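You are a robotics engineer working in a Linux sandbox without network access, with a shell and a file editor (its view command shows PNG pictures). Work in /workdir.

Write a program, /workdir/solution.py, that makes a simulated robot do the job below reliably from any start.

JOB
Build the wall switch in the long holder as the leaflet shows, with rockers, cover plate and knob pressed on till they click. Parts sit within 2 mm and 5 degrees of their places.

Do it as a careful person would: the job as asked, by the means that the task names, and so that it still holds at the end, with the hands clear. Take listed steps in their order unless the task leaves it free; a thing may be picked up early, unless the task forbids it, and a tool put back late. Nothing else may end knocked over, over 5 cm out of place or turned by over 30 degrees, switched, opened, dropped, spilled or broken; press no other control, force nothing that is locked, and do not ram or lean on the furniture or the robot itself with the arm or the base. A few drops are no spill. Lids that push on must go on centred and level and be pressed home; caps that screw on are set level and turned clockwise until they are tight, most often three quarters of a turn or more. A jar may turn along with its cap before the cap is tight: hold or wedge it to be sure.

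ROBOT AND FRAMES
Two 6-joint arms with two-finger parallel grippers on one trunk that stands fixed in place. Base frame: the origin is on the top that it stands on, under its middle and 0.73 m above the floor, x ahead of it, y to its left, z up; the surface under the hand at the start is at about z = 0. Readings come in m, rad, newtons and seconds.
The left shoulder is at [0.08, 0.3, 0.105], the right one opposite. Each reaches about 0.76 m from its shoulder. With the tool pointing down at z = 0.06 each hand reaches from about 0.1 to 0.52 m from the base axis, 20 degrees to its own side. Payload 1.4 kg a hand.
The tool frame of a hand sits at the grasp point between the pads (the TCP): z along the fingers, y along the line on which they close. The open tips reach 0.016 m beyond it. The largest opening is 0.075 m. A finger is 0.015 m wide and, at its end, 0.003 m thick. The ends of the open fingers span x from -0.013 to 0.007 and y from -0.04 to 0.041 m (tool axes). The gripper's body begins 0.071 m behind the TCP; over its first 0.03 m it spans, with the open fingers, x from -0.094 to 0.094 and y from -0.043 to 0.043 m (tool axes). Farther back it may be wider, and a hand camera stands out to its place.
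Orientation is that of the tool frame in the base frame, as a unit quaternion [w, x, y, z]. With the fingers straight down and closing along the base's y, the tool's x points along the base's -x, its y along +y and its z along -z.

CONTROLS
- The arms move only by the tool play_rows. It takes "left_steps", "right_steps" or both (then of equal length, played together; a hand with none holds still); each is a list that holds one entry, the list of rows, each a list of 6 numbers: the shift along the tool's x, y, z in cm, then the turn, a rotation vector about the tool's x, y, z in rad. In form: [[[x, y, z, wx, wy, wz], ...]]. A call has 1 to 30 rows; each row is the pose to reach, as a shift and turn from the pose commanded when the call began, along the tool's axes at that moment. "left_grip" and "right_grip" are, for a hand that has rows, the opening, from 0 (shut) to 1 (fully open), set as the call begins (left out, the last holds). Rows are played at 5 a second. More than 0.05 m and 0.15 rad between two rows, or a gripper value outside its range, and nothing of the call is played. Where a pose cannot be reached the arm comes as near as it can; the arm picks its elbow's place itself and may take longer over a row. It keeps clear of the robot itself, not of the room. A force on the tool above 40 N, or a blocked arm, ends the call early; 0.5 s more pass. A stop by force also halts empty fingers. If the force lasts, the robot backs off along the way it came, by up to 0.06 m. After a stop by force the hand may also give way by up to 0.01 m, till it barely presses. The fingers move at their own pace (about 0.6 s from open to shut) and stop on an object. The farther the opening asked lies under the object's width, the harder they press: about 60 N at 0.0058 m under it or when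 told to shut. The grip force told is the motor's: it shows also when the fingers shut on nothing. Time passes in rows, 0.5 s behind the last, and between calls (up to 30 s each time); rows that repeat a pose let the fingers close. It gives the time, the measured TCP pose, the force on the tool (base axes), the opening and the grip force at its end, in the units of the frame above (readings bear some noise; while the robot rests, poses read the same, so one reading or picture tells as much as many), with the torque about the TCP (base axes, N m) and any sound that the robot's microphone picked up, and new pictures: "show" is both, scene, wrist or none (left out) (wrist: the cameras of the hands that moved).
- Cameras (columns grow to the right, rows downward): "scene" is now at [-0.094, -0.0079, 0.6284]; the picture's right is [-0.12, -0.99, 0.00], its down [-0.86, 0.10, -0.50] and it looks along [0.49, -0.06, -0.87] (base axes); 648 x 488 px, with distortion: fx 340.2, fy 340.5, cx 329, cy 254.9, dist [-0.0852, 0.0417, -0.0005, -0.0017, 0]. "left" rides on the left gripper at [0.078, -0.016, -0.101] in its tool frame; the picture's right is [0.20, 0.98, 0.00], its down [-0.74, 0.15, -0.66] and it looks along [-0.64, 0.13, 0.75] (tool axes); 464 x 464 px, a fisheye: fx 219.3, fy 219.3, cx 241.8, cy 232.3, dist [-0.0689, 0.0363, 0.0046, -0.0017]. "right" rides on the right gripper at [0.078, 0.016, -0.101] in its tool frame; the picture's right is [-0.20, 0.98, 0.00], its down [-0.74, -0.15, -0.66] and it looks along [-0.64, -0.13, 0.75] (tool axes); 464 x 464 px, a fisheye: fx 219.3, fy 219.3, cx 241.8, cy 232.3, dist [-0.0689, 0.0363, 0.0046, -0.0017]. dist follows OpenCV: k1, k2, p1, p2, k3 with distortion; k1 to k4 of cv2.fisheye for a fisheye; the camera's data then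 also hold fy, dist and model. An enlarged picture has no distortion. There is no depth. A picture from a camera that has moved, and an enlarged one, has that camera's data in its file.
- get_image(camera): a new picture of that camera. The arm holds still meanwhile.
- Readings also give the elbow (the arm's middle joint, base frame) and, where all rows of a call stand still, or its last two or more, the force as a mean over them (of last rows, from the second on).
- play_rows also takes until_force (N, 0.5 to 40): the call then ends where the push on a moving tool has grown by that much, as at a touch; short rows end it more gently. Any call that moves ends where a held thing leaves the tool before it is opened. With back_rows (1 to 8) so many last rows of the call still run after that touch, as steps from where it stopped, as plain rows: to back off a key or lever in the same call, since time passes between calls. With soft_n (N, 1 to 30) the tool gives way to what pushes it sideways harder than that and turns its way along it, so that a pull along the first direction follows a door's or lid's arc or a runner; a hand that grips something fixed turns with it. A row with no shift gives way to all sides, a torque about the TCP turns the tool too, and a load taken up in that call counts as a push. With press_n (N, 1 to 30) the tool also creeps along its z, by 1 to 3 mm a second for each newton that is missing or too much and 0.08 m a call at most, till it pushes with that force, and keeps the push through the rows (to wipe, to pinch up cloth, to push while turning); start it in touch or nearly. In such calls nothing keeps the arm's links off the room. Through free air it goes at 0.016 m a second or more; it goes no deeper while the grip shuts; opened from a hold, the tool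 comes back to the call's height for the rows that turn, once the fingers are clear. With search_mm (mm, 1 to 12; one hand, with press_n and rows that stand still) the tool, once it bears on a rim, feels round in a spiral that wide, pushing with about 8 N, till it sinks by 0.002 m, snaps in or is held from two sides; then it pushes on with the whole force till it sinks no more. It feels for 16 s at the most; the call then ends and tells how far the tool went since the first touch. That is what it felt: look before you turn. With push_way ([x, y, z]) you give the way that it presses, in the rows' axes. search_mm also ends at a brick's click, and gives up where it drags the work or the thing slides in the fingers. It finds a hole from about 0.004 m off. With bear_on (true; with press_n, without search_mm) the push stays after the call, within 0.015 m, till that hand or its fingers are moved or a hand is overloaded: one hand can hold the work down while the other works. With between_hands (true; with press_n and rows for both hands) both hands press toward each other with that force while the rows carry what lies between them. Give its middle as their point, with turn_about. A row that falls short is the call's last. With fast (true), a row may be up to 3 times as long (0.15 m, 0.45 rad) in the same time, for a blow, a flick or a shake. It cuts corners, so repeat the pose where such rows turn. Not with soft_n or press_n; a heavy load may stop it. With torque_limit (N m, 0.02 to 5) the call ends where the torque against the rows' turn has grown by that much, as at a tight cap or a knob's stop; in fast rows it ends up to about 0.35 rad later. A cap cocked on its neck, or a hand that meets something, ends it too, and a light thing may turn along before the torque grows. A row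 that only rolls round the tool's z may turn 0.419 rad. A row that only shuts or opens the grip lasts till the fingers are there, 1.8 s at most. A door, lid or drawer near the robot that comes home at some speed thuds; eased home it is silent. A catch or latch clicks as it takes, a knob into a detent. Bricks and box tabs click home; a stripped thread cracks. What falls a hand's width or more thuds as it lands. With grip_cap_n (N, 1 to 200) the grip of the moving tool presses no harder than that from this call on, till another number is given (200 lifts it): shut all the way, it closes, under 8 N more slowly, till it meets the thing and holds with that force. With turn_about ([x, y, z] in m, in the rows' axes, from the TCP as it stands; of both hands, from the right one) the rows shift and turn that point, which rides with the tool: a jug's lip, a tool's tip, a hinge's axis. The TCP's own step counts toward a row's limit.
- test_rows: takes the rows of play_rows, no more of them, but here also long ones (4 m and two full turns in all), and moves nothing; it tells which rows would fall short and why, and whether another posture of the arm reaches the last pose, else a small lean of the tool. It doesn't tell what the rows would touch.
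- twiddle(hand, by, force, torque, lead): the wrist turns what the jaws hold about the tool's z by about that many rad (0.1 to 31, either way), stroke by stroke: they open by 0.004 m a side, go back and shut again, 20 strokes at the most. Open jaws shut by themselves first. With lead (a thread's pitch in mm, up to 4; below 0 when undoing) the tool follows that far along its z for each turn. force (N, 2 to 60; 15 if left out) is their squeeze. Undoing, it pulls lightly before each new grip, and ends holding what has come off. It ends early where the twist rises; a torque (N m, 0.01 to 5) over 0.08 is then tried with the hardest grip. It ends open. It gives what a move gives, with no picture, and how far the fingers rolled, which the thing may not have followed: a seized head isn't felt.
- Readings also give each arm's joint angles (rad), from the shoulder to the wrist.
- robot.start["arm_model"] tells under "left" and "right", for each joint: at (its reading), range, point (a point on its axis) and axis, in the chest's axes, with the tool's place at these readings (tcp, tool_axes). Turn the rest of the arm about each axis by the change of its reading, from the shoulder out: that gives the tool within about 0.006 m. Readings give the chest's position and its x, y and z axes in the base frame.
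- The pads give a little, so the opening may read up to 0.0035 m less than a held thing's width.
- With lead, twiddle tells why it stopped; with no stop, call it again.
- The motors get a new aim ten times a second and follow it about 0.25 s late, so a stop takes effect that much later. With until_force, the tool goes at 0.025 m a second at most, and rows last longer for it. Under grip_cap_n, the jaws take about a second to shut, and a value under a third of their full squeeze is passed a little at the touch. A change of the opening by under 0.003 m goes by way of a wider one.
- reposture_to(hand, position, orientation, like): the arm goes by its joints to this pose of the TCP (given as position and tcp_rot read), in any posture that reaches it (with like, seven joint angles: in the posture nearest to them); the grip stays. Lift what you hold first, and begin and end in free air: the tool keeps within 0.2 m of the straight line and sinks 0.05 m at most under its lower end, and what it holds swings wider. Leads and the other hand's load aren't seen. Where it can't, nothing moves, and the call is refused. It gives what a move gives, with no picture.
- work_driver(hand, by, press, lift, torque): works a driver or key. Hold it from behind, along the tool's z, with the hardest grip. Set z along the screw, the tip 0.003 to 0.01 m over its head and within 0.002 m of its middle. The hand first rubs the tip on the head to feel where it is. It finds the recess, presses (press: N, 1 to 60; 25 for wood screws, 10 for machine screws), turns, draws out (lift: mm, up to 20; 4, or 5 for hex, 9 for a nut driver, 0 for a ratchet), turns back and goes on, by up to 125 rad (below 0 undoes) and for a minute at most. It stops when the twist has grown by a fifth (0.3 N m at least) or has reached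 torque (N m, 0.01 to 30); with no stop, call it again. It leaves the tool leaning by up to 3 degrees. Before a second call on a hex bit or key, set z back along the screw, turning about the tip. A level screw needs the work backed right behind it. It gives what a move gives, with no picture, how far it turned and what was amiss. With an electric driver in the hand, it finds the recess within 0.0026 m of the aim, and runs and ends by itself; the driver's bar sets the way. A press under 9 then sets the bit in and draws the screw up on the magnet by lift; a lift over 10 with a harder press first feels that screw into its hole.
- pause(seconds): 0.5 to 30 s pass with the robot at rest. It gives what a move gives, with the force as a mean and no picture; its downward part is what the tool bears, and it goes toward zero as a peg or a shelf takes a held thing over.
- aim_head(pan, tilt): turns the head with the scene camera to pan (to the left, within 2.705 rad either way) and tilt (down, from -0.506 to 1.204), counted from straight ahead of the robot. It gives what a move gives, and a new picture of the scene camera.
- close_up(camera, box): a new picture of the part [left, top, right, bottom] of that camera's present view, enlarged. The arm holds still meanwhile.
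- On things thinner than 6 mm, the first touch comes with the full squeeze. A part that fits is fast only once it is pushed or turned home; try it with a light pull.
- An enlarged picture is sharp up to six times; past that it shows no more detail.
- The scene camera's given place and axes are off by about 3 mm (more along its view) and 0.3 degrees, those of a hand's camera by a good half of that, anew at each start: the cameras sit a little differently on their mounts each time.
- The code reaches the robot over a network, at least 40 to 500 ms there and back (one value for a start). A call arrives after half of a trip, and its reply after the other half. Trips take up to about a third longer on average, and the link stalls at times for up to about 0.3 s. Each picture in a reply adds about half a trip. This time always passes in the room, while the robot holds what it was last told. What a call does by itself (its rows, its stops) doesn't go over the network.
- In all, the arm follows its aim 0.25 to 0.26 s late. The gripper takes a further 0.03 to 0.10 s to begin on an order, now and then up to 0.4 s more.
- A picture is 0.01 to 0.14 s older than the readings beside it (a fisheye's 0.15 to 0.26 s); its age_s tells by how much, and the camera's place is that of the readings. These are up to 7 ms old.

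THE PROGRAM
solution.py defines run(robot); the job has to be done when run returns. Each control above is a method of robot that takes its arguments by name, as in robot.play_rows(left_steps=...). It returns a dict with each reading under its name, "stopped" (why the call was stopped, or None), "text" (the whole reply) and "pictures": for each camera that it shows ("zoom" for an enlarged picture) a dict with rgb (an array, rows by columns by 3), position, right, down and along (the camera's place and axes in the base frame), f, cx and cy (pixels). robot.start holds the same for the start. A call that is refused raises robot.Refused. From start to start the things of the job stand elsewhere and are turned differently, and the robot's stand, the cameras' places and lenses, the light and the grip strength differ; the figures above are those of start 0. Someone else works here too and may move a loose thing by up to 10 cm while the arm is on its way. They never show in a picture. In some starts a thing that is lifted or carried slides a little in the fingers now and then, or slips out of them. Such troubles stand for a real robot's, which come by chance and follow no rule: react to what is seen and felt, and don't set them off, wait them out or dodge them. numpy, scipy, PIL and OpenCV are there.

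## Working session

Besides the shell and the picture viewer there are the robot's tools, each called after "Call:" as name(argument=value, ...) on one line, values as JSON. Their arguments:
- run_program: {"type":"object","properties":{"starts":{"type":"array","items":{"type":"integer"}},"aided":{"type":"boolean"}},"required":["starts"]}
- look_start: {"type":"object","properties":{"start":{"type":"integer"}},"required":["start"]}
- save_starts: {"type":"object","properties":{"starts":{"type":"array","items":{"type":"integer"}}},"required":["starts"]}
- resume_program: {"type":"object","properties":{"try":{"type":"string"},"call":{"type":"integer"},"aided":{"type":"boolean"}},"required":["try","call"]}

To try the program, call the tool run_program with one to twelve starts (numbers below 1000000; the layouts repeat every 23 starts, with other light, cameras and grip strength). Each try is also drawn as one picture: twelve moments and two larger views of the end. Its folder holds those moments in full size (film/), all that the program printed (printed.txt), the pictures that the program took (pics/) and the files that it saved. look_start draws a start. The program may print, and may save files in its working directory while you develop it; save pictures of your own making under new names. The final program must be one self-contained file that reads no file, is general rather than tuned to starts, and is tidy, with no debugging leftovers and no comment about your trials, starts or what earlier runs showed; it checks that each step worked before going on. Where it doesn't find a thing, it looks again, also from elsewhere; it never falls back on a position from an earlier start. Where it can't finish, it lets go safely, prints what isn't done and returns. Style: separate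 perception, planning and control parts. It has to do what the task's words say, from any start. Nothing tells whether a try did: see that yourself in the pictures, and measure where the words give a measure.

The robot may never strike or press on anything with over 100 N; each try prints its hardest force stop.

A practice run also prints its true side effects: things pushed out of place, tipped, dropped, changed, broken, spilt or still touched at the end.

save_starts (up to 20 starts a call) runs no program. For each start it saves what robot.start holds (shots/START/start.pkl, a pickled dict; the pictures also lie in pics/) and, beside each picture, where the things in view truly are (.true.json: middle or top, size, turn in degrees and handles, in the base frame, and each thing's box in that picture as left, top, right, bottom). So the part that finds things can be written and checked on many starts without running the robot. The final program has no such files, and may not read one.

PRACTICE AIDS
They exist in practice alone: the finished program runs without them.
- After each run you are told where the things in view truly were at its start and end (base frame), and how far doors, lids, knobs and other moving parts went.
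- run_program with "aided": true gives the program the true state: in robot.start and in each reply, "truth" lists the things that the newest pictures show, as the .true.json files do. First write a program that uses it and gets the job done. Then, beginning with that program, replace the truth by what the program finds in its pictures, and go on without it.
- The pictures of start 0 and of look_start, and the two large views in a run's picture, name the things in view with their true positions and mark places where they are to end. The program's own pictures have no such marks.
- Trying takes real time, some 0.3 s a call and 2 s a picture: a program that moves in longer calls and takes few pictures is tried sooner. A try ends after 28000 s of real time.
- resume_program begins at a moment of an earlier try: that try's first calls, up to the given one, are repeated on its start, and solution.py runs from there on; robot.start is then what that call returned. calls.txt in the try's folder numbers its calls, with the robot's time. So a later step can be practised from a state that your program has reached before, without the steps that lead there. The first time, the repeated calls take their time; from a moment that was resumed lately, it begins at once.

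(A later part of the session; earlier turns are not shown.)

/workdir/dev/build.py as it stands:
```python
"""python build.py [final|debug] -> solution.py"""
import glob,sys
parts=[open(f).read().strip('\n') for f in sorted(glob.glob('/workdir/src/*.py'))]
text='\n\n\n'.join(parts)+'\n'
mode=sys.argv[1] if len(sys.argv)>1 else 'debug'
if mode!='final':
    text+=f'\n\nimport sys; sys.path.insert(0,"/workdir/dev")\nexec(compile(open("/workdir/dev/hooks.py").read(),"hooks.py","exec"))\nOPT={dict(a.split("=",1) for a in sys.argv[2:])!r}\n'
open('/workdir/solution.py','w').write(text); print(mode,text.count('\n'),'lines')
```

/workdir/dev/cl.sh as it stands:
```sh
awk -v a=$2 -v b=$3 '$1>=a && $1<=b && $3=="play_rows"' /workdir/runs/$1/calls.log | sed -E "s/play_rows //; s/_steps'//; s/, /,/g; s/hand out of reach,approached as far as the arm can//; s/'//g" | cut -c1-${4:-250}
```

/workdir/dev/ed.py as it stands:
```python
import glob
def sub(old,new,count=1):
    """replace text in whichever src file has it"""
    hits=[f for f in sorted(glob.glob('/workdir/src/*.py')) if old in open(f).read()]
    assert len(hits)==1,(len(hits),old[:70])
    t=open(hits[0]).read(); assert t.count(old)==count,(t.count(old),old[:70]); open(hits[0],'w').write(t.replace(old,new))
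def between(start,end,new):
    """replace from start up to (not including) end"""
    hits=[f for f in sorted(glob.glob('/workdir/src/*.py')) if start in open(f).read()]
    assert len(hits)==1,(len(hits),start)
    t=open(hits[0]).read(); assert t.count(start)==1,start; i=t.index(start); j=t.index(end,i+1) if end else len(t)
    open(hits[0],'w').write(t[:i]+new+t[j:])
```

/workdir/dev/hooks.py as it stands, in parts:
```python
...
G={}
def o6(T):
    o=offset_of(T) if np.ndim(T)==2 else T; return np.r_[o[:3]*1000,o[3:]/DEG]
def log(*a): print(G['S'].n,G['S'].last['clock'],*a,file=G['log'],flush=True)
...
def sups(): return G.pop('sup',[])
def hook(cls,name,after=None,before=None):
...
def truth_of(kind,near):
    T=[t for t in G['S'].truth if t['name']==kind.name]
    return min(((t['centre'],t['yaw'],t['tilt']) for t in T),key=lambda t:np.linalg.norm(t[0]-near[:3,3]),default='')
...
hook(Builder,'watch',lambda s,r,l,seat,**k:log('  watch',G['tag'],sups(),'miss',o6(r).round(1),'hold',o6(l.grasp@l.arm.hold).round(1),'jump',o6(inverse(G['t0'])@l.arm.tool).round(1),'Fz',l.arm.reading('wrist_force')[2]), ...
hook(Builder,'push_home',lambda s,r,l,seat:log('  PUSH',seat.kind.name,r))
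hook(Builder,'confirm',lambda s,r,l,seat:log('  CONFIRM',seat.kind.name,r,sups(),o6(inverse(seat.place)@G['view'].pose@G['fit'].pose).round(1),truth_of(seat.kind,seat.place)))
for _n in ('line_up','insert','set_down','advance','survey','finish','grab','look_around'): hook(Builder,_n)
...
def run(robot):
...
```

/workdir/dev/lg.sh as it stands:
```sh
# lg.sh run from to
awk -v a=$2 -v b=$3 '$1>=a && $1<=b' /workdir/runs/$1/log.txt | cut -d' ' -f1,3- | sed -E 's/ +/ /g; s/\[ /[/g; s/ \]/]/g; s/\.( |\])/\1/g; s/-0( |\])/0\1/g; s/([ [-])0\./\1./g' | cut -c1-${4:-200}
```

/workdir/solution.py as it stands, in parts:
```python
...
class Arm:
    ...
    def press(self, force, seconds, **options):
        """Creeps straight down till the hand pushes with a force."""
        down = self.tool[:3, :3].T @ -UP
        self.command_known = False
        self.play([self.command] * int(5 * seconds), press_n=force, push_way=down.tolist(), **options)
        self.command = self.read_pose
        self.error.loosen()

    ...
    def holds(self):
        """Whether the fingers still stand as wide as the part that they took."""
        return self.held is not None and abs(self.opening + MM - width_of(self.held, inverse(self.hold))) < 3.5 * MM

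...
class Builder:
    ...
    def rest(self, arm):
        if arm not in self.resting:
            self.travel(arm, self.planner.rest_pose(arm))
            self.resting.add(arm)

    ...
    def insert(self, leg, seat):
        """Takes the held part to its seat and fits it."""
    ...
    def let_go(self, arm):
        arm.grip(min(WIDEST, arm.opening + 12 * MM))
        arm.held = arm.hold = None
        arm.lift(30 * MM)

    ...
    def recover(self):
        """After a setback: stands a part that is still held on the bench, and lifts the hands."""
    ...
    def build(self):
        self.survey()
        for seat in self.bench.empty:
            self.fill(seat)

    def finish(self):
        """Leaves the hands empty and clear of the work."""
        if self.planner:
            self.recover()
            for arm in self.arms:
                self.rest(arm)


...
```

```bash
cd /workdir && ls runs | tail -3 && sed -n '/# Handling/,$p' src/70_fitter.py
```

```text
014_start33
014_start34
015_start0
    # Handling ---------------------------------------------------------------------------

    @staticmethod
    def check_hold(arm):
        if not arm.holds():
            raise Setback(f"the {arm.held.name} is not in the fingers")

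    def fetch(self, leg):
        """Picks a loose part up."""
        arm, part = leg.arm, leg.part
        self.wake(arm)
        hover = part.kind.size[2] - part.kind.tips_mm * MM + 20 * MM
        try:
            self.travel(arm, raised(part.pose @ leg.grasp, hover), opening=leg.opening, fine=True)
            self.locate(arm, part)
            self.grab(leg)
        except Setback:
            part.failed_grasps.append((arm.side, leg.grasp))
            raise
        self.bench.loose.remove(part)
        arm.lift(24 * MM)
        self.check_hold(arm)

    def grab(self, leg):
        """Lowers the open fingers round a part and shuts them."""
        arm, part = leg.arm, leg.part
        for patience in (1, 1, 1.3, 1.7, 2.2):
            arm.move(part.pose @ leg.grasp, fine=True)
            self.locate(arm, part)
            miss = offset_of(inverse(part.pose) @ arm.tool @ inverse(leg.grasp))
            if (np.abs(miss) < patience * np.array([2 * MM, 2 * MM, 1 * MM, 1.5 * DEG, 3 * DEG, 2.5 * DEG])).all():
                break
        else:
            raise Setback(f"the fingers did not get round the {part.kind.name}")
        arm.grip(0)
        arm.held, arm.hold = part.kind, between_pads(inverse(arm.tool) @ part.pose)

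    def bring(self, arm, pose):
        """Carries the held part high over a pose, and sees how it sits in the fingers before it comes down."""
        self.travel(arm, self.planner.aloft(arm, pose @ inverse(arm.hold)))
        self.check_hold(arm)
        with suppress(Setback):
            arm.find_hold(arm.close_up((arm.tool @ arm.hold)[:3, 3], max(52 * MM, arm.held.radius + 25 * MM)))

    def over_seat(self, leg, seat, height, aside=(0, 0)):
        """The tool pose that has the held part at a height over its place."""
        grasp = leg.turn @ inverse(leg.arm.hold)
        slid = np.abs(offset_of(leg.grasp @ leg.arm.hold))
        if slid[2] > 4.5 * MM or slid[4] > 12 * DEG or leg.arm.slack(raised(seat.place @ grasp, height)) < 0:
            raise Setback(f"the {seat.kind.name} has shifted too far in the fingers")
        return seat.place @ flat(*aside, height) @ grasp

    def line_up(self, leg, seat, aside):
        """Brings the held part to rest just above what guides it."""
        height = (seat.kind.entry_mm + 3) * MM
        turn = min(1.5 * DEG, 0.45 * MM / seat.kind.radius)
        for patience in (1, 1.2, 1.5, 1.8, 2.2, 2.6, 3.5):
            leg.arm.move(self.over_seat(leg, seat, height, aside), fine=True)
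            miss = self.watch(leg, seat) - (*aside, height, 0, 0, 0)
            if (np.abs(miss) < patience * np.array([0.6 * MM, 0.6 * MM, 2 * MM, DEG, DEG, turn])).all():
                return
        raise Setback(f"the {seat.kind.name} could not be lined up")

    def push_home(self, leg, seat, clicks):
        """Lowers the lined-up part, and presses harder only once it is nearly home; whether it went in."""
        arm, kind = leg.arm, seat.kind
        for force, seconds, near in ((4, 1.6 + kind.entry_mm / 9, 1.8 * MM), (10, 1.6, 3 * MM), (20, 2, 3.4 * MM)):
            arm.press(force, seconds)
            if kind.clicks and self.rig.clicks > clicks:
                return True
            miss = self.watch(leg, seat)
            height = miss[2] + np.abs(miss[3:5]) @ kind.size[1::-1] / 2
            if not kind.clicks and height < near:
                return True
            if height > min(kind.entry_mm - 1, 7) * MM:
                over_rim = miss[2] - kind.entry_mm * MM
                if not kind.clicks and not kind.large and 0.8 * MM < over_rim < 4 * MM:
                    arm.lower_hold(0.7 * over_rim)
                return False
        return kind.clicks and height < 0.8 * MM

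    def insert(self, leg, seat):
        """Takes the held part to its seat and fits it."""
        arm, hover, clicks = leg.arm, (seat.kind.entry_mm + 22) * MM, self.rig.clicks
        self.bring(arm, raised(seat.place, hover) @ leg.turn)
        arm.move(self.over_seat(leg, seat, hover), fine=True)
        for aside in np.array([(0, 0), (0, 0), (-0.8, 0), (0.8, 0), (0, 0.7), (0, -0.7)]) * MM:
            self.watch(leg, seat, refine=True)
            self.line_up(leg, seat, aside)
            if self.push_home(leg, seat, clicks):
                return
            arm.lift(12 * MM + (raised(seat.place, seat.kind.entry_mm * MM) - arm.tool @ arm.hold)[2, 3])
        raise Setback(f"the {seat.kind.name} did not go in")

    @staticmethod
    def let_go(arm):
        arm.held = arm.hold = None
        arm.grip(min(WIDEST, arm.opening + 12 * MM))
        arm.lift(30 * MM)

    def inspect(self, arm, seat):
        """How far from its place a hand's camera shows a seat's part, as six numbers; None if it shows none there."""
        view = arm.close_up(seat.place[:3, 3], max(60 * MM, seat.kind.radius + 20 * MM))
        self.sight_assembly(arm, view, seat.place, seat.kind.solids(seat.place))
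        screens = arm.screens() + [(solid.moved(inverse(view.pose)), 0.0) for solid in self.bench.assembly]
        fit = seek_shape(view, seat.kind.shape, inverse(view.pose) @ seat.place,
                         sureness_of(0.5 * MM, 3 * MM, 3 * DEG, 1.5 * DEG), 6 * MM, screens, slop=0.3 * MM)
        return offset_of(inverse(seat.place) @ view.pose @ fit.pose) if fit.support > 0.6 else None

    def confirm(self, arm, seat):
        """Checks, with the hand clear, that a part sits in its place; one that has clicked in is held there."""
        for _ in range(2):
            with suppress(Setback):
                miss = self.inspect(arm, seat)
                if miss is not None and np.abs(miss[:3]).max() < 1.6 * MM and np.abs(miss[3:]).max() < 4 * DEG:
                    seat.pose = seat.place @ flat(*np.clip(miss[:2], -0.4 * MM, 0.4 * MM))
                    return
            arm.lift(15 * MM)
        if not seat.kind.clicks:
            raise Setback(f"the {seat.kind.name} does not sit in its place")
        seat.pose = seat.place

    def set_down(self, arm, place):
        """Stands the held part on the bench."""
        kind = arm.held
        self.bring(arm, place)
        arm.move(raised(place, 20 * MM) @ inverse(arm.hold))
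        arm.move(raised(place, 6 * MM) @ inverse(arm.hold))
        arm.press(4, 2.4)
        pose = arm.tool @ arm.hold
        self.bench.note([Sighting(kind, flat(*pose[:2, 3], 0, yaw_of(pose)), 1.0)])
        self.let_go(arm)

    def recover(self):
        """After a setback: stands a part that is still held on the bench, or looks for one that has slipped out."""
        for arm in self.arms:
            if arm.holds():
                arm.lift(20 * MM)
                self.set_down(arm, self.planner.parking_for(arm))
            elif kind := arm.held:
                self.let_go(arm)
                self.look_around(arm, kind)

    # The job ----------------------------------------------------------------------------

    def advance(self, seat):
        """Does the next errand toward filling a seat."""
        leg = self.planner.next_leg(seat)
        if leg is None:
            self.search()
            leg = self.planner.next_leg(seat)
        if leg is None:
            raise Setback(f"no {seat.kind.name} was found within reach")
        self.fetch(leg)
        if leg.spot is not None:
            self.set_down(leg.arm, leg.spot)
        else:
            self.insert(leg, seat)
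            self.let_go(leg.arm)
            self.confirm(leg.arm, seat)

    def fill(self, seat):
        for _ in range(self.ATTEMPTS):
            try:
                self.recover()
                self.advance(seat)
            except Setback as setback:
                print(f"{seat.kind.name}: {setback}")
            if seat.pose is not None:
                return
        raise Setback(f"the {seat.kind.name} could not be fitted")

    def build(self):
        self.survey()
        for seat in self.bench.empty:
            self.fill(seat)

    def finish(self):
        """Leaves the hands empty and clear of the work."""
        if self.planner:
            self.recover()
            for arm in self.arms:
                self.rest(arm)


def run(robot):
    builder = Builder(robot)
    for stage in (builder.build, builder.finish):
        try:
            stage()
        except Setback as setback:
            print(f"Stopped: {setback}.")
    left = builder.bench.empty if builder.bench else leaflet_steps(None)[1:]
    print("Not fitted: " + ", ".join(seat.kind.name for seat in left) if left else "The wall switch is built.")
```

```bash
cd /workdir && cat > /tmp/e.py <<'E'
import sys; sys.path.insert(0,'dev')
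from ed import *
between('    def finish(self):','def run(robot)','''    def finish(self):
        """Leaves the hands empty and clear of the work."""
        for _ in range(3):
            with suppress(Setback):
                self.recover()
        for arm in self.arms if self.planner else ():
            with suppress(Setback):
                if arm.holds():
                    arm.press(3, 5)
                    self.let_go(arm)
                self.rest(arm)


''')
between('''    for stage in (builder.build, builder.finish):''','''    left = builder''','''    try:
        builder.build()
    except Setback as setback:
        print(f"Stopped: {setback}.")
    finally:
        builder.finish()
''')
t=open('dev/hooks.py').read()
t=t.replace("hook(Builder,'push_home',lambda s,r,l,seat:","hook(Builder,'push_home',lambda s,r,l,seat,*_:")
i=t.index("hook(Builder,'confirm'"); j=t.index("\n",i)
t=t[:i]+"""hook(Builder,'inspect',lambda s,r,a,seat:log('  CONFIRM' if r is not None else '  UNSEEN',seat.kind.name,sups(),o6(r).round(1) if r is not None else '',truth_of(seat.kind,seat.place)))
hook(Builder,'confirm')
hook(Builder,'bring',lambda s,r,a,p:log('  bring',sups(),'hold',o6(G['leg'].grasp@a.hold).round(1) if 'leg' in G else ''))"""+t[j:]
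open('dev/hooks.py','w').write(t)
E
python /tmp/e.py; python dev/build.py debug; python -m pyflakes solution.py 2>&1 | head; rm -rf snap/s2; cp -r src snap/s2
```

```text
debug 1906 lines
python3.13: No module named pyflakes
```

Call:
run_program(starts=[35,36,37,38,39,40,41,42,43,44,45,51])

```text
start 35: the program ran to its end; ended at 154 s after 59 calls; force stops 0; side effects: none; picture: runs/016_start35/film.png
truly, at the start (base frame, m): switch frame middle [0.009, -0.191, 0.006], turned 23.0 degrees; switch body middle [0.349, -0.265, 0.01], turned 163.0 degrees; contact slider middle [0.128, -0.072, 0.006], turned 86.0 degrees; switch body middle [0.377, -0.315, 0.01], turned -35.0 degrees; contact slider middle [0.426, -0.2, 0.006], turned 17.0 degrees; switch body middle [0.605, -0.208, 0.01], turned 55.0 degrees; contact slider middle [0.292, -0.486, 0.006], turned -78.0 degrees; dimmer module middle [0.144, -0.254, 0.015], turned 65.0 degrees; red rocker middle [0.349, -0.169, 0.006], turned 145.0 degrees; white rocker middle [0.501, -0.257, 0.006], turned -157.0 degrees; white rocker middle [0.342, -0.442, 0.006], turned -17.0 degrees; cover plate middle [0.193, 0.011, 0.004], turned 145.0 degrees; dimmer knob middle [0.246, -0.291, 0.008], turned -139.0 degrees; contact deck middle [0.527, -0.491, 0.008], turned -48.0 degrees; contact deck middle [0.594, -0.424, 0.008], turned -40.0 degrees; contact deck middle [0.661, -0.357, 0.008], turned -51.0 degrees
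truly, at the end (base frame, m): switch frame middle [0.009, -0.191, 0.006], turned 23.0 degrees; switch body middle [0.349, -0.265, 0.01], turned 163.0 degrees; contact slider middle [0.128, -0.072, 0.006], turned 86.0 degrees; switch body middle [0.377, -0.315, 0.01], turned -35.0 degrees; contact slider middle [0.426, -0.2, 0.006], turned 17.0 degrees; switch body middle [0.605, -0.208, 0.01], turned 55.0 degrees; contact slider middle [0.292, -0.486, 0.006], turned -78.0 degrees; red rocker middle [0.349, -0.169, 0.006], turned 145.0 degrees; white rocker middle [0.501, -0.257, 0.006], turned -157.0 degrees; white rocker middle [0.342, -0.442, 0.006], turned -17.0 degrees; cover plate middle [0.193, 0.011, 0.004], turned 145.0 degrees; dimmer knob middle [0.246, -0.291, 0.008], turned -139.0 degrees; wall switch leaflet middle [0.468, 0.021, 0.133], turned -39.0 degrees
switch frame: the right arm was stopped: out of reach
switch frame: the right arm was stopped: out of reach
switch frame: the left arm was stopped: out of reach
switch frame: the right arm was stopped: out of reach
switch frame: the left arm was stopped: out of reach
switch frame: the right arm was stopped: out of reach
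switch frame: the right arm was stopped: out of reach
switch frame: the left arm was stopped: out of reach
switch frame: the left arm was stopped: out of reach
switch frame: the left arm was stopped: out of reach
switch frame: the left arm was stopped: out of reach
switch frame: the left arm was stopped: out of reach
switch frame: the left arm was stopped: out of reach
switch frame: the left arm was stopped: out of reach
Stopped: the switch frame could not be fitted.
Not fitted: switch frame, switch body, switch body, switch body, dimmer module, contact slider, contact slider, contact slider, red rocker, white rocker, white rocker, cover plate, dimmer knob

start 36: the program ran to its end; ended at 529 s after 301 calls; force stops 0; side effects: none; picture: runs/016_start36/film.png
truly, at the start (base frame, m): switch frame middle [0.24, 0.355, 0.006], turned 24.0 degrees; switch body middle [0.213, 0.079, 0.01], turned 15.0 degrees; contact slider middle [0.229, 0.144, 0.006], turned 131.0 degrees; switch body middle [0.218, -0.019, 0.01], turned -167.0 degrees; contact slider middle [0.216, -0.109, 0.006], turned -149.0 degrees; switch body middle [0.413, -0.282, 0.01], turned 60.0 degrees; contact slider middle [0.301, -0.176, 0.006], turned -96.0 degrees; dimmer module middle [0.132, -0.124, 0.015], turned -171.0 degrees; red rocker middle [0.319, -0.27, 0.006], turned 64.0 degrees; white rocker middle [0.359, 0.223, 0.006], turned 147.0 degrees; white rocker middle [0.213, -0.246, 0.006], turned 73.0 degrees; cover plate middle [0.387, 0.335, 0.004], turned 82.0 degrees; dimmer knob middle [0.414, 0.111, 0.008], turned 103.0 degrees; contact deck middle [0.37, -0.37, 0.008], turned -85.0 degrees; contact deck middle [0.465, -0.37, 0.008], turned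 -96.0 degrees; wall switch leaflet middle [0.562, 0.204, 0.133], turned -92.0 degrees
truly, at the end (base frame, m): switch frame middle [0.315, 0.095, 0.017], turned -90.0 degrees; switch body middle [0.315, 0.108, 0.024], turned -90.0 degrees; switch body middle [0.315, 0.083, 0.024], turned 90.0 degrees; dimmer module middle [0.315, 0.058, 0.029], turned 90.0 degrees; red rocker middle [0.315, 0.133, 0.039], turned 90.0 degrees; white rocker middle [0.315, 0.083, 0.039], turned 91.0 degrees; white rocker middle [0.315, 0.108, 0.039], turned 90.0 degrees; cover plate middle [0.315, 0.095, 0.027], turned 90.0 degrees; dimmer knob middle [0.315, 0.058, 0.042], turned 163.0 degrees; rear plate middle [0.275, -0.49, 0.041], turned -86.0 degrees; contact deck middle [0.275, -0.37, 0.008], turned -93.0 degrees; front plate middle [0.37, -0.49, 0.009], turned -95.0 degrees; contact deck middle [0.37, -0.37, 0.008], turned -85.0 degrees; marking plate middle [0.465, -0.49, 0.004], turned -83.0 degrees; contact deck middle [0.465, -0.37, 0.008], turned -96.0 degrees
white rocker: the white rocker is not where it was seen
The wall switch is built.

start 37: the program ran to its end; ended at 539 s after 302 calls; force stops 0; side effects: none; picture: runs/016_start37/film.png
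truly, at the start (base frame, m): switch frame middle [0.263, 0.203, 0.006], turned -89.0 degrees; switch body middle [0.186, 0.166, 0.01], turned 57.0 degrees; contact slider middle [0.174, 0.064, 0.006], turned 159.0 degrees; switch body middle [0.18, -0.047, 0.01], turned -23.0 degrees; contact slider middle [0.219, 0.013, 0.006], turned -44.0 degrees; switch body middle [0.291, -0.136, 0.01], turned -55.0 degrees; contact slider middle [0.439, -0.25, 0.006], turned -97.0 degrees; dimmer module middle [0.328, -0.208, 0.015], turned 138.0 degrees; red rocker middle [0.44, -0.082, 0.006], turned -32.0 degrees; white rocker middle [0.366, -0.146, 0.006], turned -152.0 degrees; white rocker middle [0.346, -0.287, 0.006], turned 100.0 degrees; cover plate middle [0.384, 0.154, 0.004], turned -26.0 degrees; dimmer knob middle [0.177, 0.022, 0.008], turned 99.0 degrees; contact deck middle [0.37, -0.47, 0.008], turned -85.0 degrees; contact deck middle [0.465, -0.47, 0.008], turned -96.0 degrees; contact deck middle [0.275, -0.47, 0.008], turned -93.0 degrees
truly, at the end (base frame, m): switch frame middle [0.315, -0.005, 0.017], turned -90.0 degrees; switch body middle [0.315, -0.017, 0.024], turned 90.0 degrees; dimmer module middle [0.316, -0.042, 0.029], turned -90.0 degrees; red rocker middle [0.315, 0.033, 0.039], turned 90.0 degrees; white rocker middle [0.315, -0.017, 0.039], turned -90.0 degrees; white rocker middle [0.315, 0.008, 0.039], turned -90.0 degrees; cover plate middle [0.315, -0.005, 0.027], turned -90.0 degrees; dimmer knob middle [0.316, -0.042, 0.042], turned 10.0 degrees; contact deck middle [0.275, -0.47, 0.008], turned -93.0 degrees; rear plate middle [0.275, -0.59, 0.041], turned -86.0 degrees; contact deck middle [0.37, -0.47, 0.008], turned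 -85.0 degrees; front plate middle [0.37, -0.59, 0.009], turned -95.0 degrees; contact deck middle [0.465, -0.47, 0.008], turned -96.0 degrees; marking plate middle [0.465, -0.59, 0.004], turned -83.0 degrees
The wall switch is built.

start 38: the program ran to its end; ended at 700 s after 331 calls; force stops 0; side effects: none; picture: runs/016_start38/film.png
truly, at the start (base frame, m): switch frame middle [0.187, 0.405, 0.006], turned 31.0 degrees; switch body middle [0.186, 0.127, 0.01], turned 78.0 degrees; contact slider middle [0.198, 0.318, 0.006], turned 3.0 degrees; switch body middle [0.145, -0.13, 0.01], turned -87.0 degrees; contact slider middle [0.249, 0.05, 0.006], turned -156.0 degrees; switch body middle [0.434, 0.247, 0.01], turned 93.0 degrees; contact slider middle [0.171, -0.066, 0.006], turned -100.0 degrees; dimmer module middle [0.452, -0.105, 0.015], turned 113.0 degrees; red rocker middle [0.352, 0.003, 0.006], turned 2.0 degrees; white rocker middle [0.356, 0.072, 0.006], turned 91.0 degrees; white rocker middle [0.429, 0.095, 0.006], turned -160.0 degrees; cover plate middle [0.364, 0.413, 0.004], turned 101.0 degrees; dimmer knob middle [0.289, -0.119, 0.008], turned -3.0 degrees; contact deck middle [0.37, -0.27, 0.008], turned -85.0 degrees; contact deck middle [0.465, -0.27, 0.008], turned -96.0 degrees; front plate middle [0.37, -0.39, 0.009], turned -95.0 degrees
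truly, at the end (base frame, m): switch frame middle [0.315, 0.195, 0.017], turned 90.0 degrees; switch body middle [0.315, 0.183, 0.024], turned -90.0 degrees; switch body middle [0.315, 0.208, 0.024], turned -90.0 degrees; dimmer module middle [0.315, 0.158, 0.029], turned 90.0 degrees; red rocker middle [0.315, 0.233, 0.039], turned 90.0 degrees; white rocker middle [0.315, 0.208, 0.039], turned -90.0 degrees; white rocker middle [0.315, 0.183, 0.039], turned 91.0 degrees; cover plate middle [0.315, 0.195, 0.027], turned -90.0 degrees; dimmer knob middle [0.315, 0.158, 0.042], turned -32.0 degrees; rear plate middle [0.275, -0.39, 0.041], turned -86.0 degrees; front plate middle [0.37, -0.39, 0.009], turned -95.0 degrees; marking plate middle [0.465, -0.39, 0.004], turned -83.0 degrees; flat spindle middle [0.455, -0.68, 0.048], turned -90.0 degrees
The wall switch is built.

start 39: the program ran to its end; ended at 556 s after 265 calls; force stops 0; side effects: none; picture: runs/016_start39/film.png
truly, at the start (base frame, m): switch frame middle [0.198, 0.376, 0.006], turned 89.0 degrees; switch body middle [0.142, 0.22, 0.01], turned -111.0 degrees; contact slider middle [0.281, 0.062, 0.006], turned -43.0 degrees; switch body middle [0.38, -0.181, 0.01], turned 150.0 degrees; contact slider middle [0.33, 0.056, 0.006], turned -93.0 degrees; switch body middle [0.098, -0.034, 0.01], turned 53.0 degrees; contact slider middle [0.279, 0.349, 0.006], turned -14.0 degrees; dimmer module middle [0.219, -0.122, 0.015], turned -88.0 degrees; red rocker middle [0.098, 0.094, 0.006], turned 141.0 degrees; white rocker middle [0.27, -0.186, 0.006], turned 82.0 degrees; white rocker middle [0.18, 0.153, 0.006], turned -108.0 degrees; cover plate middle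 [0.294, 0.525, 0.004], turned -95.0 degrees; dimmer knob middle [0.425, 0.052, 0.008], turned -112.0 degrees; contact deck middle [0.37, -0.27, 0.008], turned -85.0 degrees; contact deck middle [0.465, -0.27, 0.008], turned -96.0 degrees; front plate middle [0.37, -0.39, 0.009], turned -95.0 degrees
truly, at the end (base frame, m): switch frame middle [0.315, 0.195, 0.017], turned 90.0 degrees; switch body middle [0.314, 0.182, 0.024], turned 90.0 degrees; contact slider middle [0.314, 0.208, 0.034], turned 180.0 degrees; switch body middle [0.314, 0.232, 0.024], turned -90.0 degrees; contact slider middle [0.314, 0.182, 0.034], turned 0.0 degrees; switch body middle [0.314, 0.208, 0.024], turned -90.0 degrees; contact slider middle [0.314, 0.232, 0.034], turned 0.0 degrees; dimmer module middle [0.315, 0.158, 0.029], turned -90.0 degrees; red rocker middle [0.027, 0.142, 0.006], turned 177.0 degrees; white rocker middle [0.27, -0.186, 0.006], turned 82.0 degrees; white rocker middle [0.18, 0.153, 0.006], turned -108.0 degrees; cover plate middle [0.294, 0.525, 0.004], turned -95.0 degrees; dimmer knob middle [0.425, 0.052, 0.008], turned -112.0 degrees; rear plate middle [0.275, -0.39, 0.041], turned -86.0 degrees; contact deck middle [0.275, -0.27, 0.008], turned -93.0 degrees; front plate middle [0.37, -0.39, 0.009], turned -95.0 degrees
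red rocker: the red rocker is not where it was seen
red rocker: the left arm was stopped: out of reach
red rocker: the left arm was stopped: out of reach
red rocker: the left arm was stopped: out of reach
red rocker: the left arm was stopped: out of reach
red rocker: the left arm was stopped: out of reach
red rocker: the left arm was stopped: out of reach
red rocker: the left arm was stopped: out of reach
red rocker: the left arm was stopped: out of reach
red rocker: the left arm was stopped: out of reach
red rocker: the left arm was stopped: out of reach
red rocker: the left arm was stopped: out of reach
red rocker: the left arm was stopped: out of reach
red rocker: the left arm was stopped: out of reach
Stopped: the red rocker could not be fitted.
Not fitted: red rocker, white rocker, white rocker, cover plate, dimmer knob

start 40: the program ran to its end; ended at 659 s after 325 calls; force stops 0; side effects: none; picture: runs/016_start40/film.png
truly, at the start (base frame, m): switch frame middle [0.301, 0.341, 0.006], turned 83.0 degrees; switch body middle [0.173, -0.08, 0.01], turned 131.0 degrees; contact slider middle [0.373, 0.006, 0.006], turned -42.0 degrees; switch body middle [0.302, -0.154, 0.01], turned -27.0 degrees; contact slider middle [0.409, -0.207, 0.006], turned -82.0 degrees; switch body middle [0.432, -0.152, 0.01], turned 62.0 degrees; contact slider middle [0.419, 0.053, 0.006], turned -90.0 degrees; dimmer module middle [0.403, 0.116, 0.015], turned -178.0 degrees; red rocker middle [0.232, -0.037, 0.006], turned -170.0 degrees; white rocker middle [0.194, -0.138, 0.006], turned -5.0 degrees; white rocker middle [0.431, -0.039, 0.006], turned -60.0 degrees; cover plate middle [0.196, 0.198, 0.004], turned 67.0 degrees; dimmer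 knob middle [0.356, -0.119, 0.008], turned 139.0 degrees; contact deck middle [0.37, -0.32, 0.008], turned -85.0 degrees; contact deck middle [0.465, -0.32, 0.008], turned -96.0 degrees; contact deck middle [0.275, -0.32, 0.008], turned -93.0 degrees
truly, at the end (base frame, m): switch frame middle [0.315, 0.145, 0.017], turned 90.0 degrees; switch body middle [0.316, 0.183, 0.024], turned -90.0 degrees; contact slider middle [0.316, 0.183, 0.034], turned 180.0 degrees; switch body middle [0.315, 0.158, 0.024], turned -91.0 degrees; switch body middle [0.316, 0.133, 0.024], turned 90.0 degrees; contact slider middle [0.315, 0.158, 0.034], turned 179.0 degrees; dimmer module middle [0.316, 0.108, 0.029], turned 90.0 degrees; red rocker middle [0.316, 0.183, 0.039], turned 89.0 degrees; white rocker middle [0.315, 0.158, 0.039], turned -91.0 degrees; white rocker middle [0.316, 0.133, 0.039], turned -90.0 degrees; cover plate middle [0.315, 0.145, 0.027], turned 90.0 degrees; dimmer knob middle [0.316, 0.108, 0.042], turned -101.0 degrees; rear plate middle [0.275, -0.44, 0.041], turned -86.0 degrees; contact deck middle [0.275, -0.32, 0.008], turned -93.0 degrees; front plate middle [0.37, -0.44, 0.009], turned -95.0 degrees; contact deck middle [0.37, -0.32, 0.008], turned -85.0 degrees
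The wall switch is built.

start 41: the program ran to its end; ended at 752 s after 336 calls; force stops 0; side effects: none; picture: runs/016_start41/film.png
truly, at the start (base frame, m): switch frame middle [0.223, 0.241, 0.006], turned 102.0 degrees; switch body middle [0.322, -0.193, 0.01], turned 160.0 degrees; contact slider middle [0.399, -0.204, 0.006], turned 52.0 degrees; switch body middle [0.184, 0.117, 0.01], turned 117.0 degrees; contact slider middle [0.367, -0.36, 0.006], turned 146.0 degrees; switch body middle [0.207, -0.315, 0.01], turned 35.0 degrees; contact slider middle [0.113, -0.036, 0.006], turned 52.0 degrees; dimmer module middle [0.473, -0.384, 0.015], turned -99.0 degrees; red rocker middle [0.404, -0.092, 0.006], turned -29.0 degrees; white rocker middle [0.227, -0.237, 0.006], turned -52.0 degrees; white rocker middle [0.363, -0.287, 0.006], turned 69.0 degrees; cover plate middle [0.371, 0.304, 0.004], turned -172.0 degrees; dimmer knob middle [0.239, 0.089, 0.008], turned 114.0 degrees; contact deck middle [0.37, -0.47, 0.008], turned -85.0 degrees; contact deck middle [0.465, -0.47, 0.008], turned -96.0 degrees; contact deck middle [0.275, -0.47, 0.008], turned -93.0 degrees
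truly, at the end (base frame, m): switch frame middle [0.315, -0.005, 0.017], turned 90.0 degrees; switch body middle [0.316, 0.007, 0.024], turned -90.0 degrees; switch body middle [0.316, -0.018, 0.024], turned -90.0 degrees; dimmer module middle [0.316, -0.043, 0.029], turned 90.0 degrees; red rocker middle [0.316, 0.032, 0.039], turned 90.0 degrees; white rocker middle [0.316, 0.007, 0.039], turned 90.0 degrees; white rocker middle [0.316, -0.018, 0.039], turned 91.0 degrees; cover plate middle [0.315, -0.005, 0.027], turned 90.0 degrees; dimmer knob middle [0.316, -0.043, 0.042], turned -96.0 degrees; contact deck middle [0.275, -0.47, 0.008], turned -93.0 degrees; rear plate middle [0.275, -0.59, 0.041], turned -86.0 degrees; contact deck middle [0.37, -0.47, 0.008], turned -85.0 degrees; front plate middle [0.37, -0.59, 0.009], turned -95.0 degrees; contact deck middle [0.465, -0.47, 0.008], turned -96.0 degrees; marking plate middle [0.465, -0.59, 0.004], turned -83.0 degrees
The wall switch is built.

start 42: the program ran to its end; ended at 751 s after 372 calls; force stops 0; side effects: none; picture: runs/016_start42/film.png
truly, at the start (base frame, m): switch frame middle [0.2, 0.485, 0.006], turned -31.0 degrees; switch body middle [0.45, 0.246, 0.01], turned -140.0 degrees; contact slider middle [0.104, -0.013, 0.006], turned 21.0 degrees; switch body middle [0.567, -0.103, 0.01], turned -123.0 degrees; contact slider middle [0.224, 0.139, 0.006], turned -84.0 degrees; switch body middle [0.45, 0.128, 0.01], turned -24.0 degrees; contact slider middle [0.327, -0.177, 0.006], turned -146.0 degrees; dimmer module middle [0.111, 0.039, 0.015], turned -124.0 degrees; red rocker middle [0.206, 0.291, 0.006], turned -100.0 degrees; white rocker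 middle [0.33, 0.02, 0.006], turned 72.0 degrees; white rocker middle [0.399, 0.232, 0.006], turned 8.0 degrees; cover plate middle [0.355, 0.505, 0.004], turned -133.0 degrees; dimmer knob middle [0.226, -0.087, 0.008], turned 173.0 degrees; contact deck middle [0.37, -0.27, 0.008], turned -85.0 degrees; contact deck middle [0.465, -0.27, 0.008], turned -96.0 degrees; front plate middle [0.37, -0.39, 0.009], turned -95.0 degrees
truly, at the end (base frame, m): switch frame middle [0.315, 0.195, 0.017], turned 90.0 degrees; switch body middle [0.315, 0.208, 0.024], turned 90.0 degrees; switch body middle [0.315, 0.182, 0.024], turned -90.0 degrees; switch body middle [0.315, 0.232, 0.024], turned 90.0 degrees; dimmer module middle [0.315, 0.157, 0.029], turned -90.0 degrees; red rocker middle [0.315, 0.232, 0.039], turned 89.0 degrees; white rocker middle [0.315, 0.182, 0.039], turned 91.0 degrees; white rocker middle [0.315, 0.208, 0.039], turned 89.0 degrees; cover plate middle [0.315, 0.195, 0.027], turned -90.0 degrees; dimmer knob middle [0.315, 0.157, 0.042], turned -96.0 degrees; rear plate middle [0.275, -0.39, 0.041], turned -86.0 degrees; contact deck middle [0.275, -0.27, 0.008], turned -93.0 degrees; front plate middle [0.37, -0.39, 0.009], turned -95.0 degrees; contact deck middle [0.37, -0.27, 0.008], turned -85.0 degrees; marking plate middle [0.465, -0.39, 0.004], turned -83.0 degrees; flat spindle middle [0.455, -0.68, 0.048], turned -90.0 degrees
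switch body: the switch body is not where it was seen
The wall switch is built.

start 43: the program ran to its end; ended at 641 s after 373 calls; force stops 0; side effects: none; picture: runs/016_start43/film.png
truly, at the start (base frame, m): switch frame middle [0.161, 0.079, 0.006], turned -7.0 degrees; switch body middle [0.2, -0.166, 0.01], turned -163.0 degrees; contact slider middle [0.406, 0.175, 0.006], turned -173.0 degrees; switch body middle [0.35, -0.054, 0.01], turned 27.0 degrees; contact slider middle [0.426, 0.027, 0.006], turned 73.0 degrees; switch body middle [0.432, -0.202, 0.01], turned 49.0 degrees; contact slider middle [0.353, -0.219, 0.006], turned -158.0 degrees; dimmer module middle [0.253, -0.058, 0.015], turned 11.0 degrees; red rocker middle [0.149, -0.211, 0.006], turned 16.0 degrees; white rocker middle [0.118, -0.009, 0.006], turned 65.0 degrees; white rocker middle [0.42, 0.127, 0.006], turned -57.0 degrees; cover plate middle [0.353, 0.303, 0.004], turned 147.0 degrees; dimmer knob middle [0.178, -0.005, 0.008], turned 100.0 degrees; contact deck middle [0.37, -0.37, 0.008], turned -85.0 degrees; contact deck middle [0.465, -0.37, 0.008], turned -96.0 degrees; contact deck middle [0.275, -0.37, 0.008], turned -93.0 degrees
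truly, at the end (base frame, m): switch frame middle [0.315, 0.095, 0.017], turned -90.0 degrees; switch body middle [0.316, 0.108, 0.024], turned -90.0 degrees; contact slider middle [0.316, 0.133, 0.034], turned -179.0 degrees; contact slider middle [0.316, 0.107, 0.034], turned 0.0 degrees; dimmer module middle [0.316, 0.057, 0.029], turned 90.0 degrees; red rocker middle [0.316, 0.133, 0.039], turned 90.0 degrees; white rocker middle [0.315, 0.083, 0.039], turned 89.0 degrees; white rocker middle [0.316, 0.108, 0.039], turned -90.0 degrees; cover plate middle [0.315, 0.095, 0.027], turned 90.0 degrees; dimmer knob middle [0.316, 0.057, 0.042], turned -170.0 degrees; rear plate middle [0.275, -0.49, 0.041], turned -86.0 degrees; contact deck middle [0.275, -0.37, 0.008], turned -93.0 degrees; front plate middle [0.37, -0.49, 0.009], turned -95.0 degrees; contact deck middle [0.37, -0.37, 0.008], turned -85.0 degrees; marking plate middle [0.465, -0.49, 0.004], turned -83.0 degrees; contact deck middle [0.465, -0.37, 0.008], turned -96.0 degrees
switch body: the switch body is not where it was seen
The wall switch is built.

start 44: the program ran to its end; ended at 683 s after 333 calls; force stops 0; side effects: none; picture: runs/016_start44/film.png
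truly, at the start (base frame, m): switch frame middle [0.093, 0.093, 0.006], turned -179.0 degrees; switch body middle [0.452, -0.449, 0.01], turned 79.0 degrees; contact slider middle [0.155, -0.044, 0.006], turned -99.0 degrees; switch body middle [0.175, -0.441, 0.01], turned -145.0 degrees; switch body middle [0.214, -0.014, 0.01], turned -145.0 degrees; contact slider middle [0.409, -0.327, 0.006], turned -72.0 degrees; dimmer module middle [0.299, -0.371, 0.015], turned 8.0 degrees; red rocker middle [0.317, -0.252, 0.006], turned 85.0 degrees; white rocker middle [0.243, -0.209, 0.006], turned -158.0 degrees; white rocker middle [0.16, -0.217, 0.006], turned -138.0 degrees; cover plate middle [0.374, 0.183, 0.004], turned -135.0 degrees; dimmer knob middle [0.205, -0.135, 0.008], turned -27.0 degrees; wall switch leaflet middle [0.568, -0.122, 0.133], turned -85.0 degrees; contact deck middle [0.37, -0.57, 0.008], turned -85.0 degrees; contact deck middle [0.465, -0.57, 0.008], turned -96.0 degrees; contact deck middle [0.275, -0.57, 0.008], turned -93.0 degrees
truly, at the end (base frame, m): switch frame middle [0.315, -0.105, 0.017], turned -90.0 degrees; switch body middle [0.315, -0.068, 0.024], turned -90.0 degrees; switch body middle [0.315, -0.093, 0.024], turned -90.0 degrees; switch body middle [0.314, -0.117, 0.024], turned -90.0 degrees; dimmer module middle [0.314, -0.143, 0.029], turned 90.0 degrees; red rocker middle [0.315, -0.068, 0.039], turned -91.0 degrees; white rocker middle [0.315, -0.093, 0.039], turned -91.0 degrees; white rocker middle [0.314, -0.117, 0.039], turned 89.0 degrees; cover plate middle [0.315, -0.105, 0.027], turned 90.0 degrees; dimmer knob middle [0.314, -0.143, 0.042], turned 95.0 degrees; contact deck middle [0.275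, -0.57, 0.008], turned -93.0 degrees; rear plate middle [0.275, -0.69, 0.041], turned -86.0 degrees; contact deck middle [0.37, -0.57, 0.008], turned -85.0 degrees; front plate middle [0.37, -0.69, 0.009], turned -95.0 degrees; contact deck middle [0.465, -0.57, 0.008], turned -96.0 degrees; marking plate middle [0.465, -0.69, 0.004], turned -83.0 degrees
The wall switch is built.

start 45: the program ran to its end; ended at 615 s after 334 calls; force stops 0; side effects: none; picture: runs/016_start45/film.png
truly, at the start (base frame, m): switch frame middle [0.232, 0.34, 0.006], turned -25.0 degrees; switch body middle [0.205, 0.082, 0.01], turned 16.0 degrees; contact slider middle [0.203, 0.011, 0.006], turned 76.0 degrees; switch body middle [0.107, 0.055, 0.01], turned -71.0 degrees; contact slider middle [0.315, 0.008, 0.006], turned -155.0 degrees; switch body middle [0.527, -0.075, 0.01], turned -104.0 degrees; contact slider middle [0.347, -0.086, 0.006], turned 33.0 degrees; dimmer module middle [0.171, 0.142, 0.015], turned -159.0 degrees; red rocker middle [0.292, -0.201, 0.006], turned -105.0 degrees; white rocker middle [0.283, -0.092, 0.006], turned -108.0 degrees; white rocker middle [0.445, 0.017, 0.006], turned 170.0 degrees; cover plate middle [0.385, 0.419, 0.004], turned -52.0 degrees; dimmer knob middle [0.1, -0.117, 0.008], turned -3.0 degrees; contact deck middle [0.37, -0.32, 0.008], turned -85.0 degrees; contact deck middle [0.465, -0.32, 0.008], turned -96.0 degrees; contact deck middle [0.275, -0.32, 0.008], turned -93.0 degrees
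truly, at the end (base frame, m): switch frame middle [0.315, 0.145, 0.017], turned -90.0 degrees; contact slider middle [0.314, 0.159, 0.034], turned 180.0 degrees; switch body middle [0.314, 0.133, 0.024], turned 90.0 degrees; dimmer module middle [0.315, 0.108, 0.029], turned -90.0 degrees; red rocker middle [0.314, 0.183, 0.039], turned 89.0 degrees; white rocker middle [0.314, 0.158, 0.039], turned -90.0 degrees; white rocker middle [0.314, 0.133, 0.039], turned 90.0 degrees; cover plate middle [0.315, 0.145, 0.027], turned -90.0 degrees; dimmer knob middle [0.315, 0.108, 0.042], turned 88.0 degrees; rear plate middle [0.275, -0.44, 0.041], turned -86.0 degrees; contact deck middle [0.275, -0.32, 0.008], turned -93.0 degrees; front plate middle [0.37, -0.44, 0.009], turned -95.0 degrees; contact deck middle [0.37, -0.32, 0.008], turned -85.0 degrees; marking plate middle [0.465, -0.44, 0.004], turned -83.0 degrees; contact deck middle [0.465, -0.32, 0.008], turned -96.0 degrees; flat spindle middle [0.455, -0.73, 0.048], turned -90.0 degrees
switch body: the switch body is not where it was seen
The wall switch is built.

start 51: the program ran to its end; ended at 718 s after 339 calls; force stops 0; side effects: none; picture: runs/016_start51/film.png
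truly, at the start (base frame, m): switch frame middle [0.225, 0.461, 0.006], turned 71.0 degrees; switch body middle [0.137, 0.163, 0.01], turned 141.0 degrees; contact slider middle [0.153, 0.27, 0.006], turned -145.0 degrees; switch body middle [0.331, -0.099, 0.01], turned 8.0 degrees; contact slider middle [0.376, 0.056, 0.006], turned 94.0 degrees; switch body middle [0.227, 0.004, 0.01], turned -172.0 degrees; contact slider middle [0.42, 0.171, 0.006], turned -119.0 degrees; dimmer module middle [0.432, -0.145, 0.015], turned 1.0 degrees; red rocker middle [0.369, -0.195, 0.006], turned 115.0 degrees; white rocker middle [0.443, 0.033, 0.006], turned -126.0 degrees; white rocker middle [0.299, 0.055, 0.006], turned -156.0 degrees; cover plate middle [0.427, 0.461, 0.004], turned 51.0 degrees; dimmer knob middle [0.21, -0.109, 0.008], turned -179.0 degrees; contact deck middle [0.37, -0.27, 0.008], turned -85.0 degrees; contact deck middle [0.465, -0.27, 0.008], turned -96.0 degrees; front plate middle [0.37, -0.39, 0.009], turned -95.0 degrees
truly, at the end (base frame, m): switch frame middle [0.315, 0.195, 0.017], turned 90.0 degrees; switch body middle [0.316, 0.207, 0.024], turned -90.0 degrees; contact slider middle [0.316, 0.232, 0.034], turned -180.0 degrees; contact slider middle [0.316, 0.207, 0.034], turned 0.0 degrees; dimmer module middle [0.315, 0.157, 0.029], turned 90.0 degrees; red rocker middle [0.316, 0.232, 0.039], turned -90.0 degrees; white rocker middle [0.316, 0.182, 0.039], turned 90.0 degrees; white rocker middle [0.316, 0.207, 0.039], turned 90.0 degrees; cover plate middle [0.315, 0.195, 0.027], turned 90.0 degrees; dimmer knob middle [0.315, 0.157, 0.042], turned -90.0 degrees; rear plate middle [0.275, -0.39, 0.041], turned -86.0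 degrees; contact deck middle [0.275, -0.27, 0.008], turned -93.0 degrees; front plate middle [0.37, -0.39, 0.009], turned -95.0 degrees; contact deck middle [0.37, -0.27, 0.008], turned -85.0 degrees; marking plate middle [0.465, -0.39, 0.004], turned -83.0 degrees; flat spindle middle [0.455, -0.68, 0.048], turned -90.0 degrees
red rocker: the red rocker is not where it was seen
The wall switch is built.
```

```bash
cd /workdir; bash dev/lg.sh 016_start35 0 48 210 | grep -v " find" | sed 's/hand out of reach, approached as far as the arm can//' | head -44; bash dev/cl.sh 016_start35 24 40 230 | sed -E 's/\{.*\}//' | cut -c1-110
```

```text
2 fingers left None [78.43 -14.39 -101.92] [.99]
4 fingers right None [77.61 15.25 -100.71] [.97]
6 holder [222.55 -134.63 -45.01]
7 leaflet [72.06 184.43 6.4] [.66, .42, .68, .53]
7 rest left [.16 .13 .15]
7 tight route -22
8 rest right [.09 -.5 .15]
28 HEAD SCAN 12 ['plate 189,11 .96', 'frame 7,-190 .98', 'body 371,-314 .98', 'red 345,-168 .98', 'body 344,-265 .97', 'body 598,-208 .96', 'whi 337,-440 .92', 'whi 495,-257 .92', 'knob 242,-289 .93', 'slider 4
30 wake right err [.6 5.2 1.4 -1.3 -.1 -2.2] [.96]
35 SEARCHED 13 missing []
35 == 1 switch frame
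35 LEG right frame 7,-190 .98 turn 0 lean 0 open 70 cost 9.5 RELAY [120 140 180] 1.8s
35 tight route -9
37 # right : row 23 (row 23: the arm would meet the robot's body; short by .013 m and .087 rad) | the right forearm leant on something, up to 13 N
37 !! SETBACK in fetch : the right arm was stopped: out of reach []
37 LEG right frame 7,-190 .98 turn -179 lean 12 open 70 cost 11.9 RELAY [180 160 60] 1.9s
37 tight route -4
38 # right : row 3 (row 3: the arm would meet the robot's body; short by .007 m and .105 rad) | the right forearm leant on something, up to 12 N
38 !! SETBACK in fetch : the right arm was stopped: out of reach []
38 LEG left frame 7,-190 .98 turn -3 lean 22 open 70 cost 12.7 RELAY [140 140 180] 1.9s
38 rest right [.09 -.5 .15]
38 tight route -3
39 # the right forearm leant on something, up to 13 N
42 wake left err [3.5 -.3 5.4 -.1 1.3 -1] [.85]
42 tight route -8
43 # left : row 13 (row 13: the arm would meet the other arm; short by .009 m and .052 rad)
43 !! SETBACK in fetch : the left arm was stopped: out of reach []
43 LEG right frame 7,-190 .98 turn 0 lean 0 open 70 cost 15.1 RELAY [120 140 180] 1.8s
43 rest left [.07 -.16 .1]
43 tight route 2
44 tight route -74
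45 # right : row 27 (row 27: the arm would meet the other arm; short by .014 m and .087 rad)
45 !! SETBACK in fetch : the right arm was stopped: out of reach []
45 LEG left frame 7,-190 .98 turn 0 lean 22 open 70 cost 17.4 RELAY [140 140 180] 1.9s
45 rest right [.09 -.5 .15]
46 tight route -5
47 # left : row 3 (row 3: the arm would meet the other arm; short by .006 m and .035 rad)
47 !! SETBACK in fetch : the left arm was stopped: out of reach []
47 LEG right frame 7,-190 .98 turn 5 lean -21 open 63 cost 19.0 RELAY [160 160 30] 1.8s
47 rest left [.06 -.16 .1]
47 tight route -3
48 tight route -93
29 43.2  ([0.2428,-0.1108,0.1134],[-2.5,-2.4,-1.3],0.075,[0.798,0.131,0.0,1.73,1.278,1.564,-0.002]) []
31 48.4  ([0.1485,-0.554,0.151],[-0.9,1.9,-0.3],0.075,[-1.229,0.159,0.0,1.55,1.431,1.59,0.033]) []
36 58.5  ([0.2226,-0.2405,0.1522],[1.7,0.4,0.2],0.0699,[0.445,-0.187,0.0,1.892,1.477,1.559,-0.429]) []
37 63.8  ([0.0381,-0.126,0.1538],[6.4,-0.3,-1.4],0.0699,[1.852,-0.176,0.0,1.883,1.522,1.543,-0.812]) ["right :
38 67.1  ([0.0381,-0.1262,0.1539],[7.1,-0.8,0.0],0.0699,[1.852,-0.176,0.0,1.883,1.524,1.543,-0.812]) ["right :
39 76.1  ([0.2333,-0.2928,0.1498],[-3.1,0.3,-1.1],0.0699,[0.124,-0.173,0.0,1.892,1.471,1.564,-0.361]) [the rig
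40 82.1  ([0.0965,-0.4936,0.1495],[0.1,2.1,-1.2],0.0699,[-1.374,-0.106,0.0,1.831,1.426,1.592,0.031]) []
```

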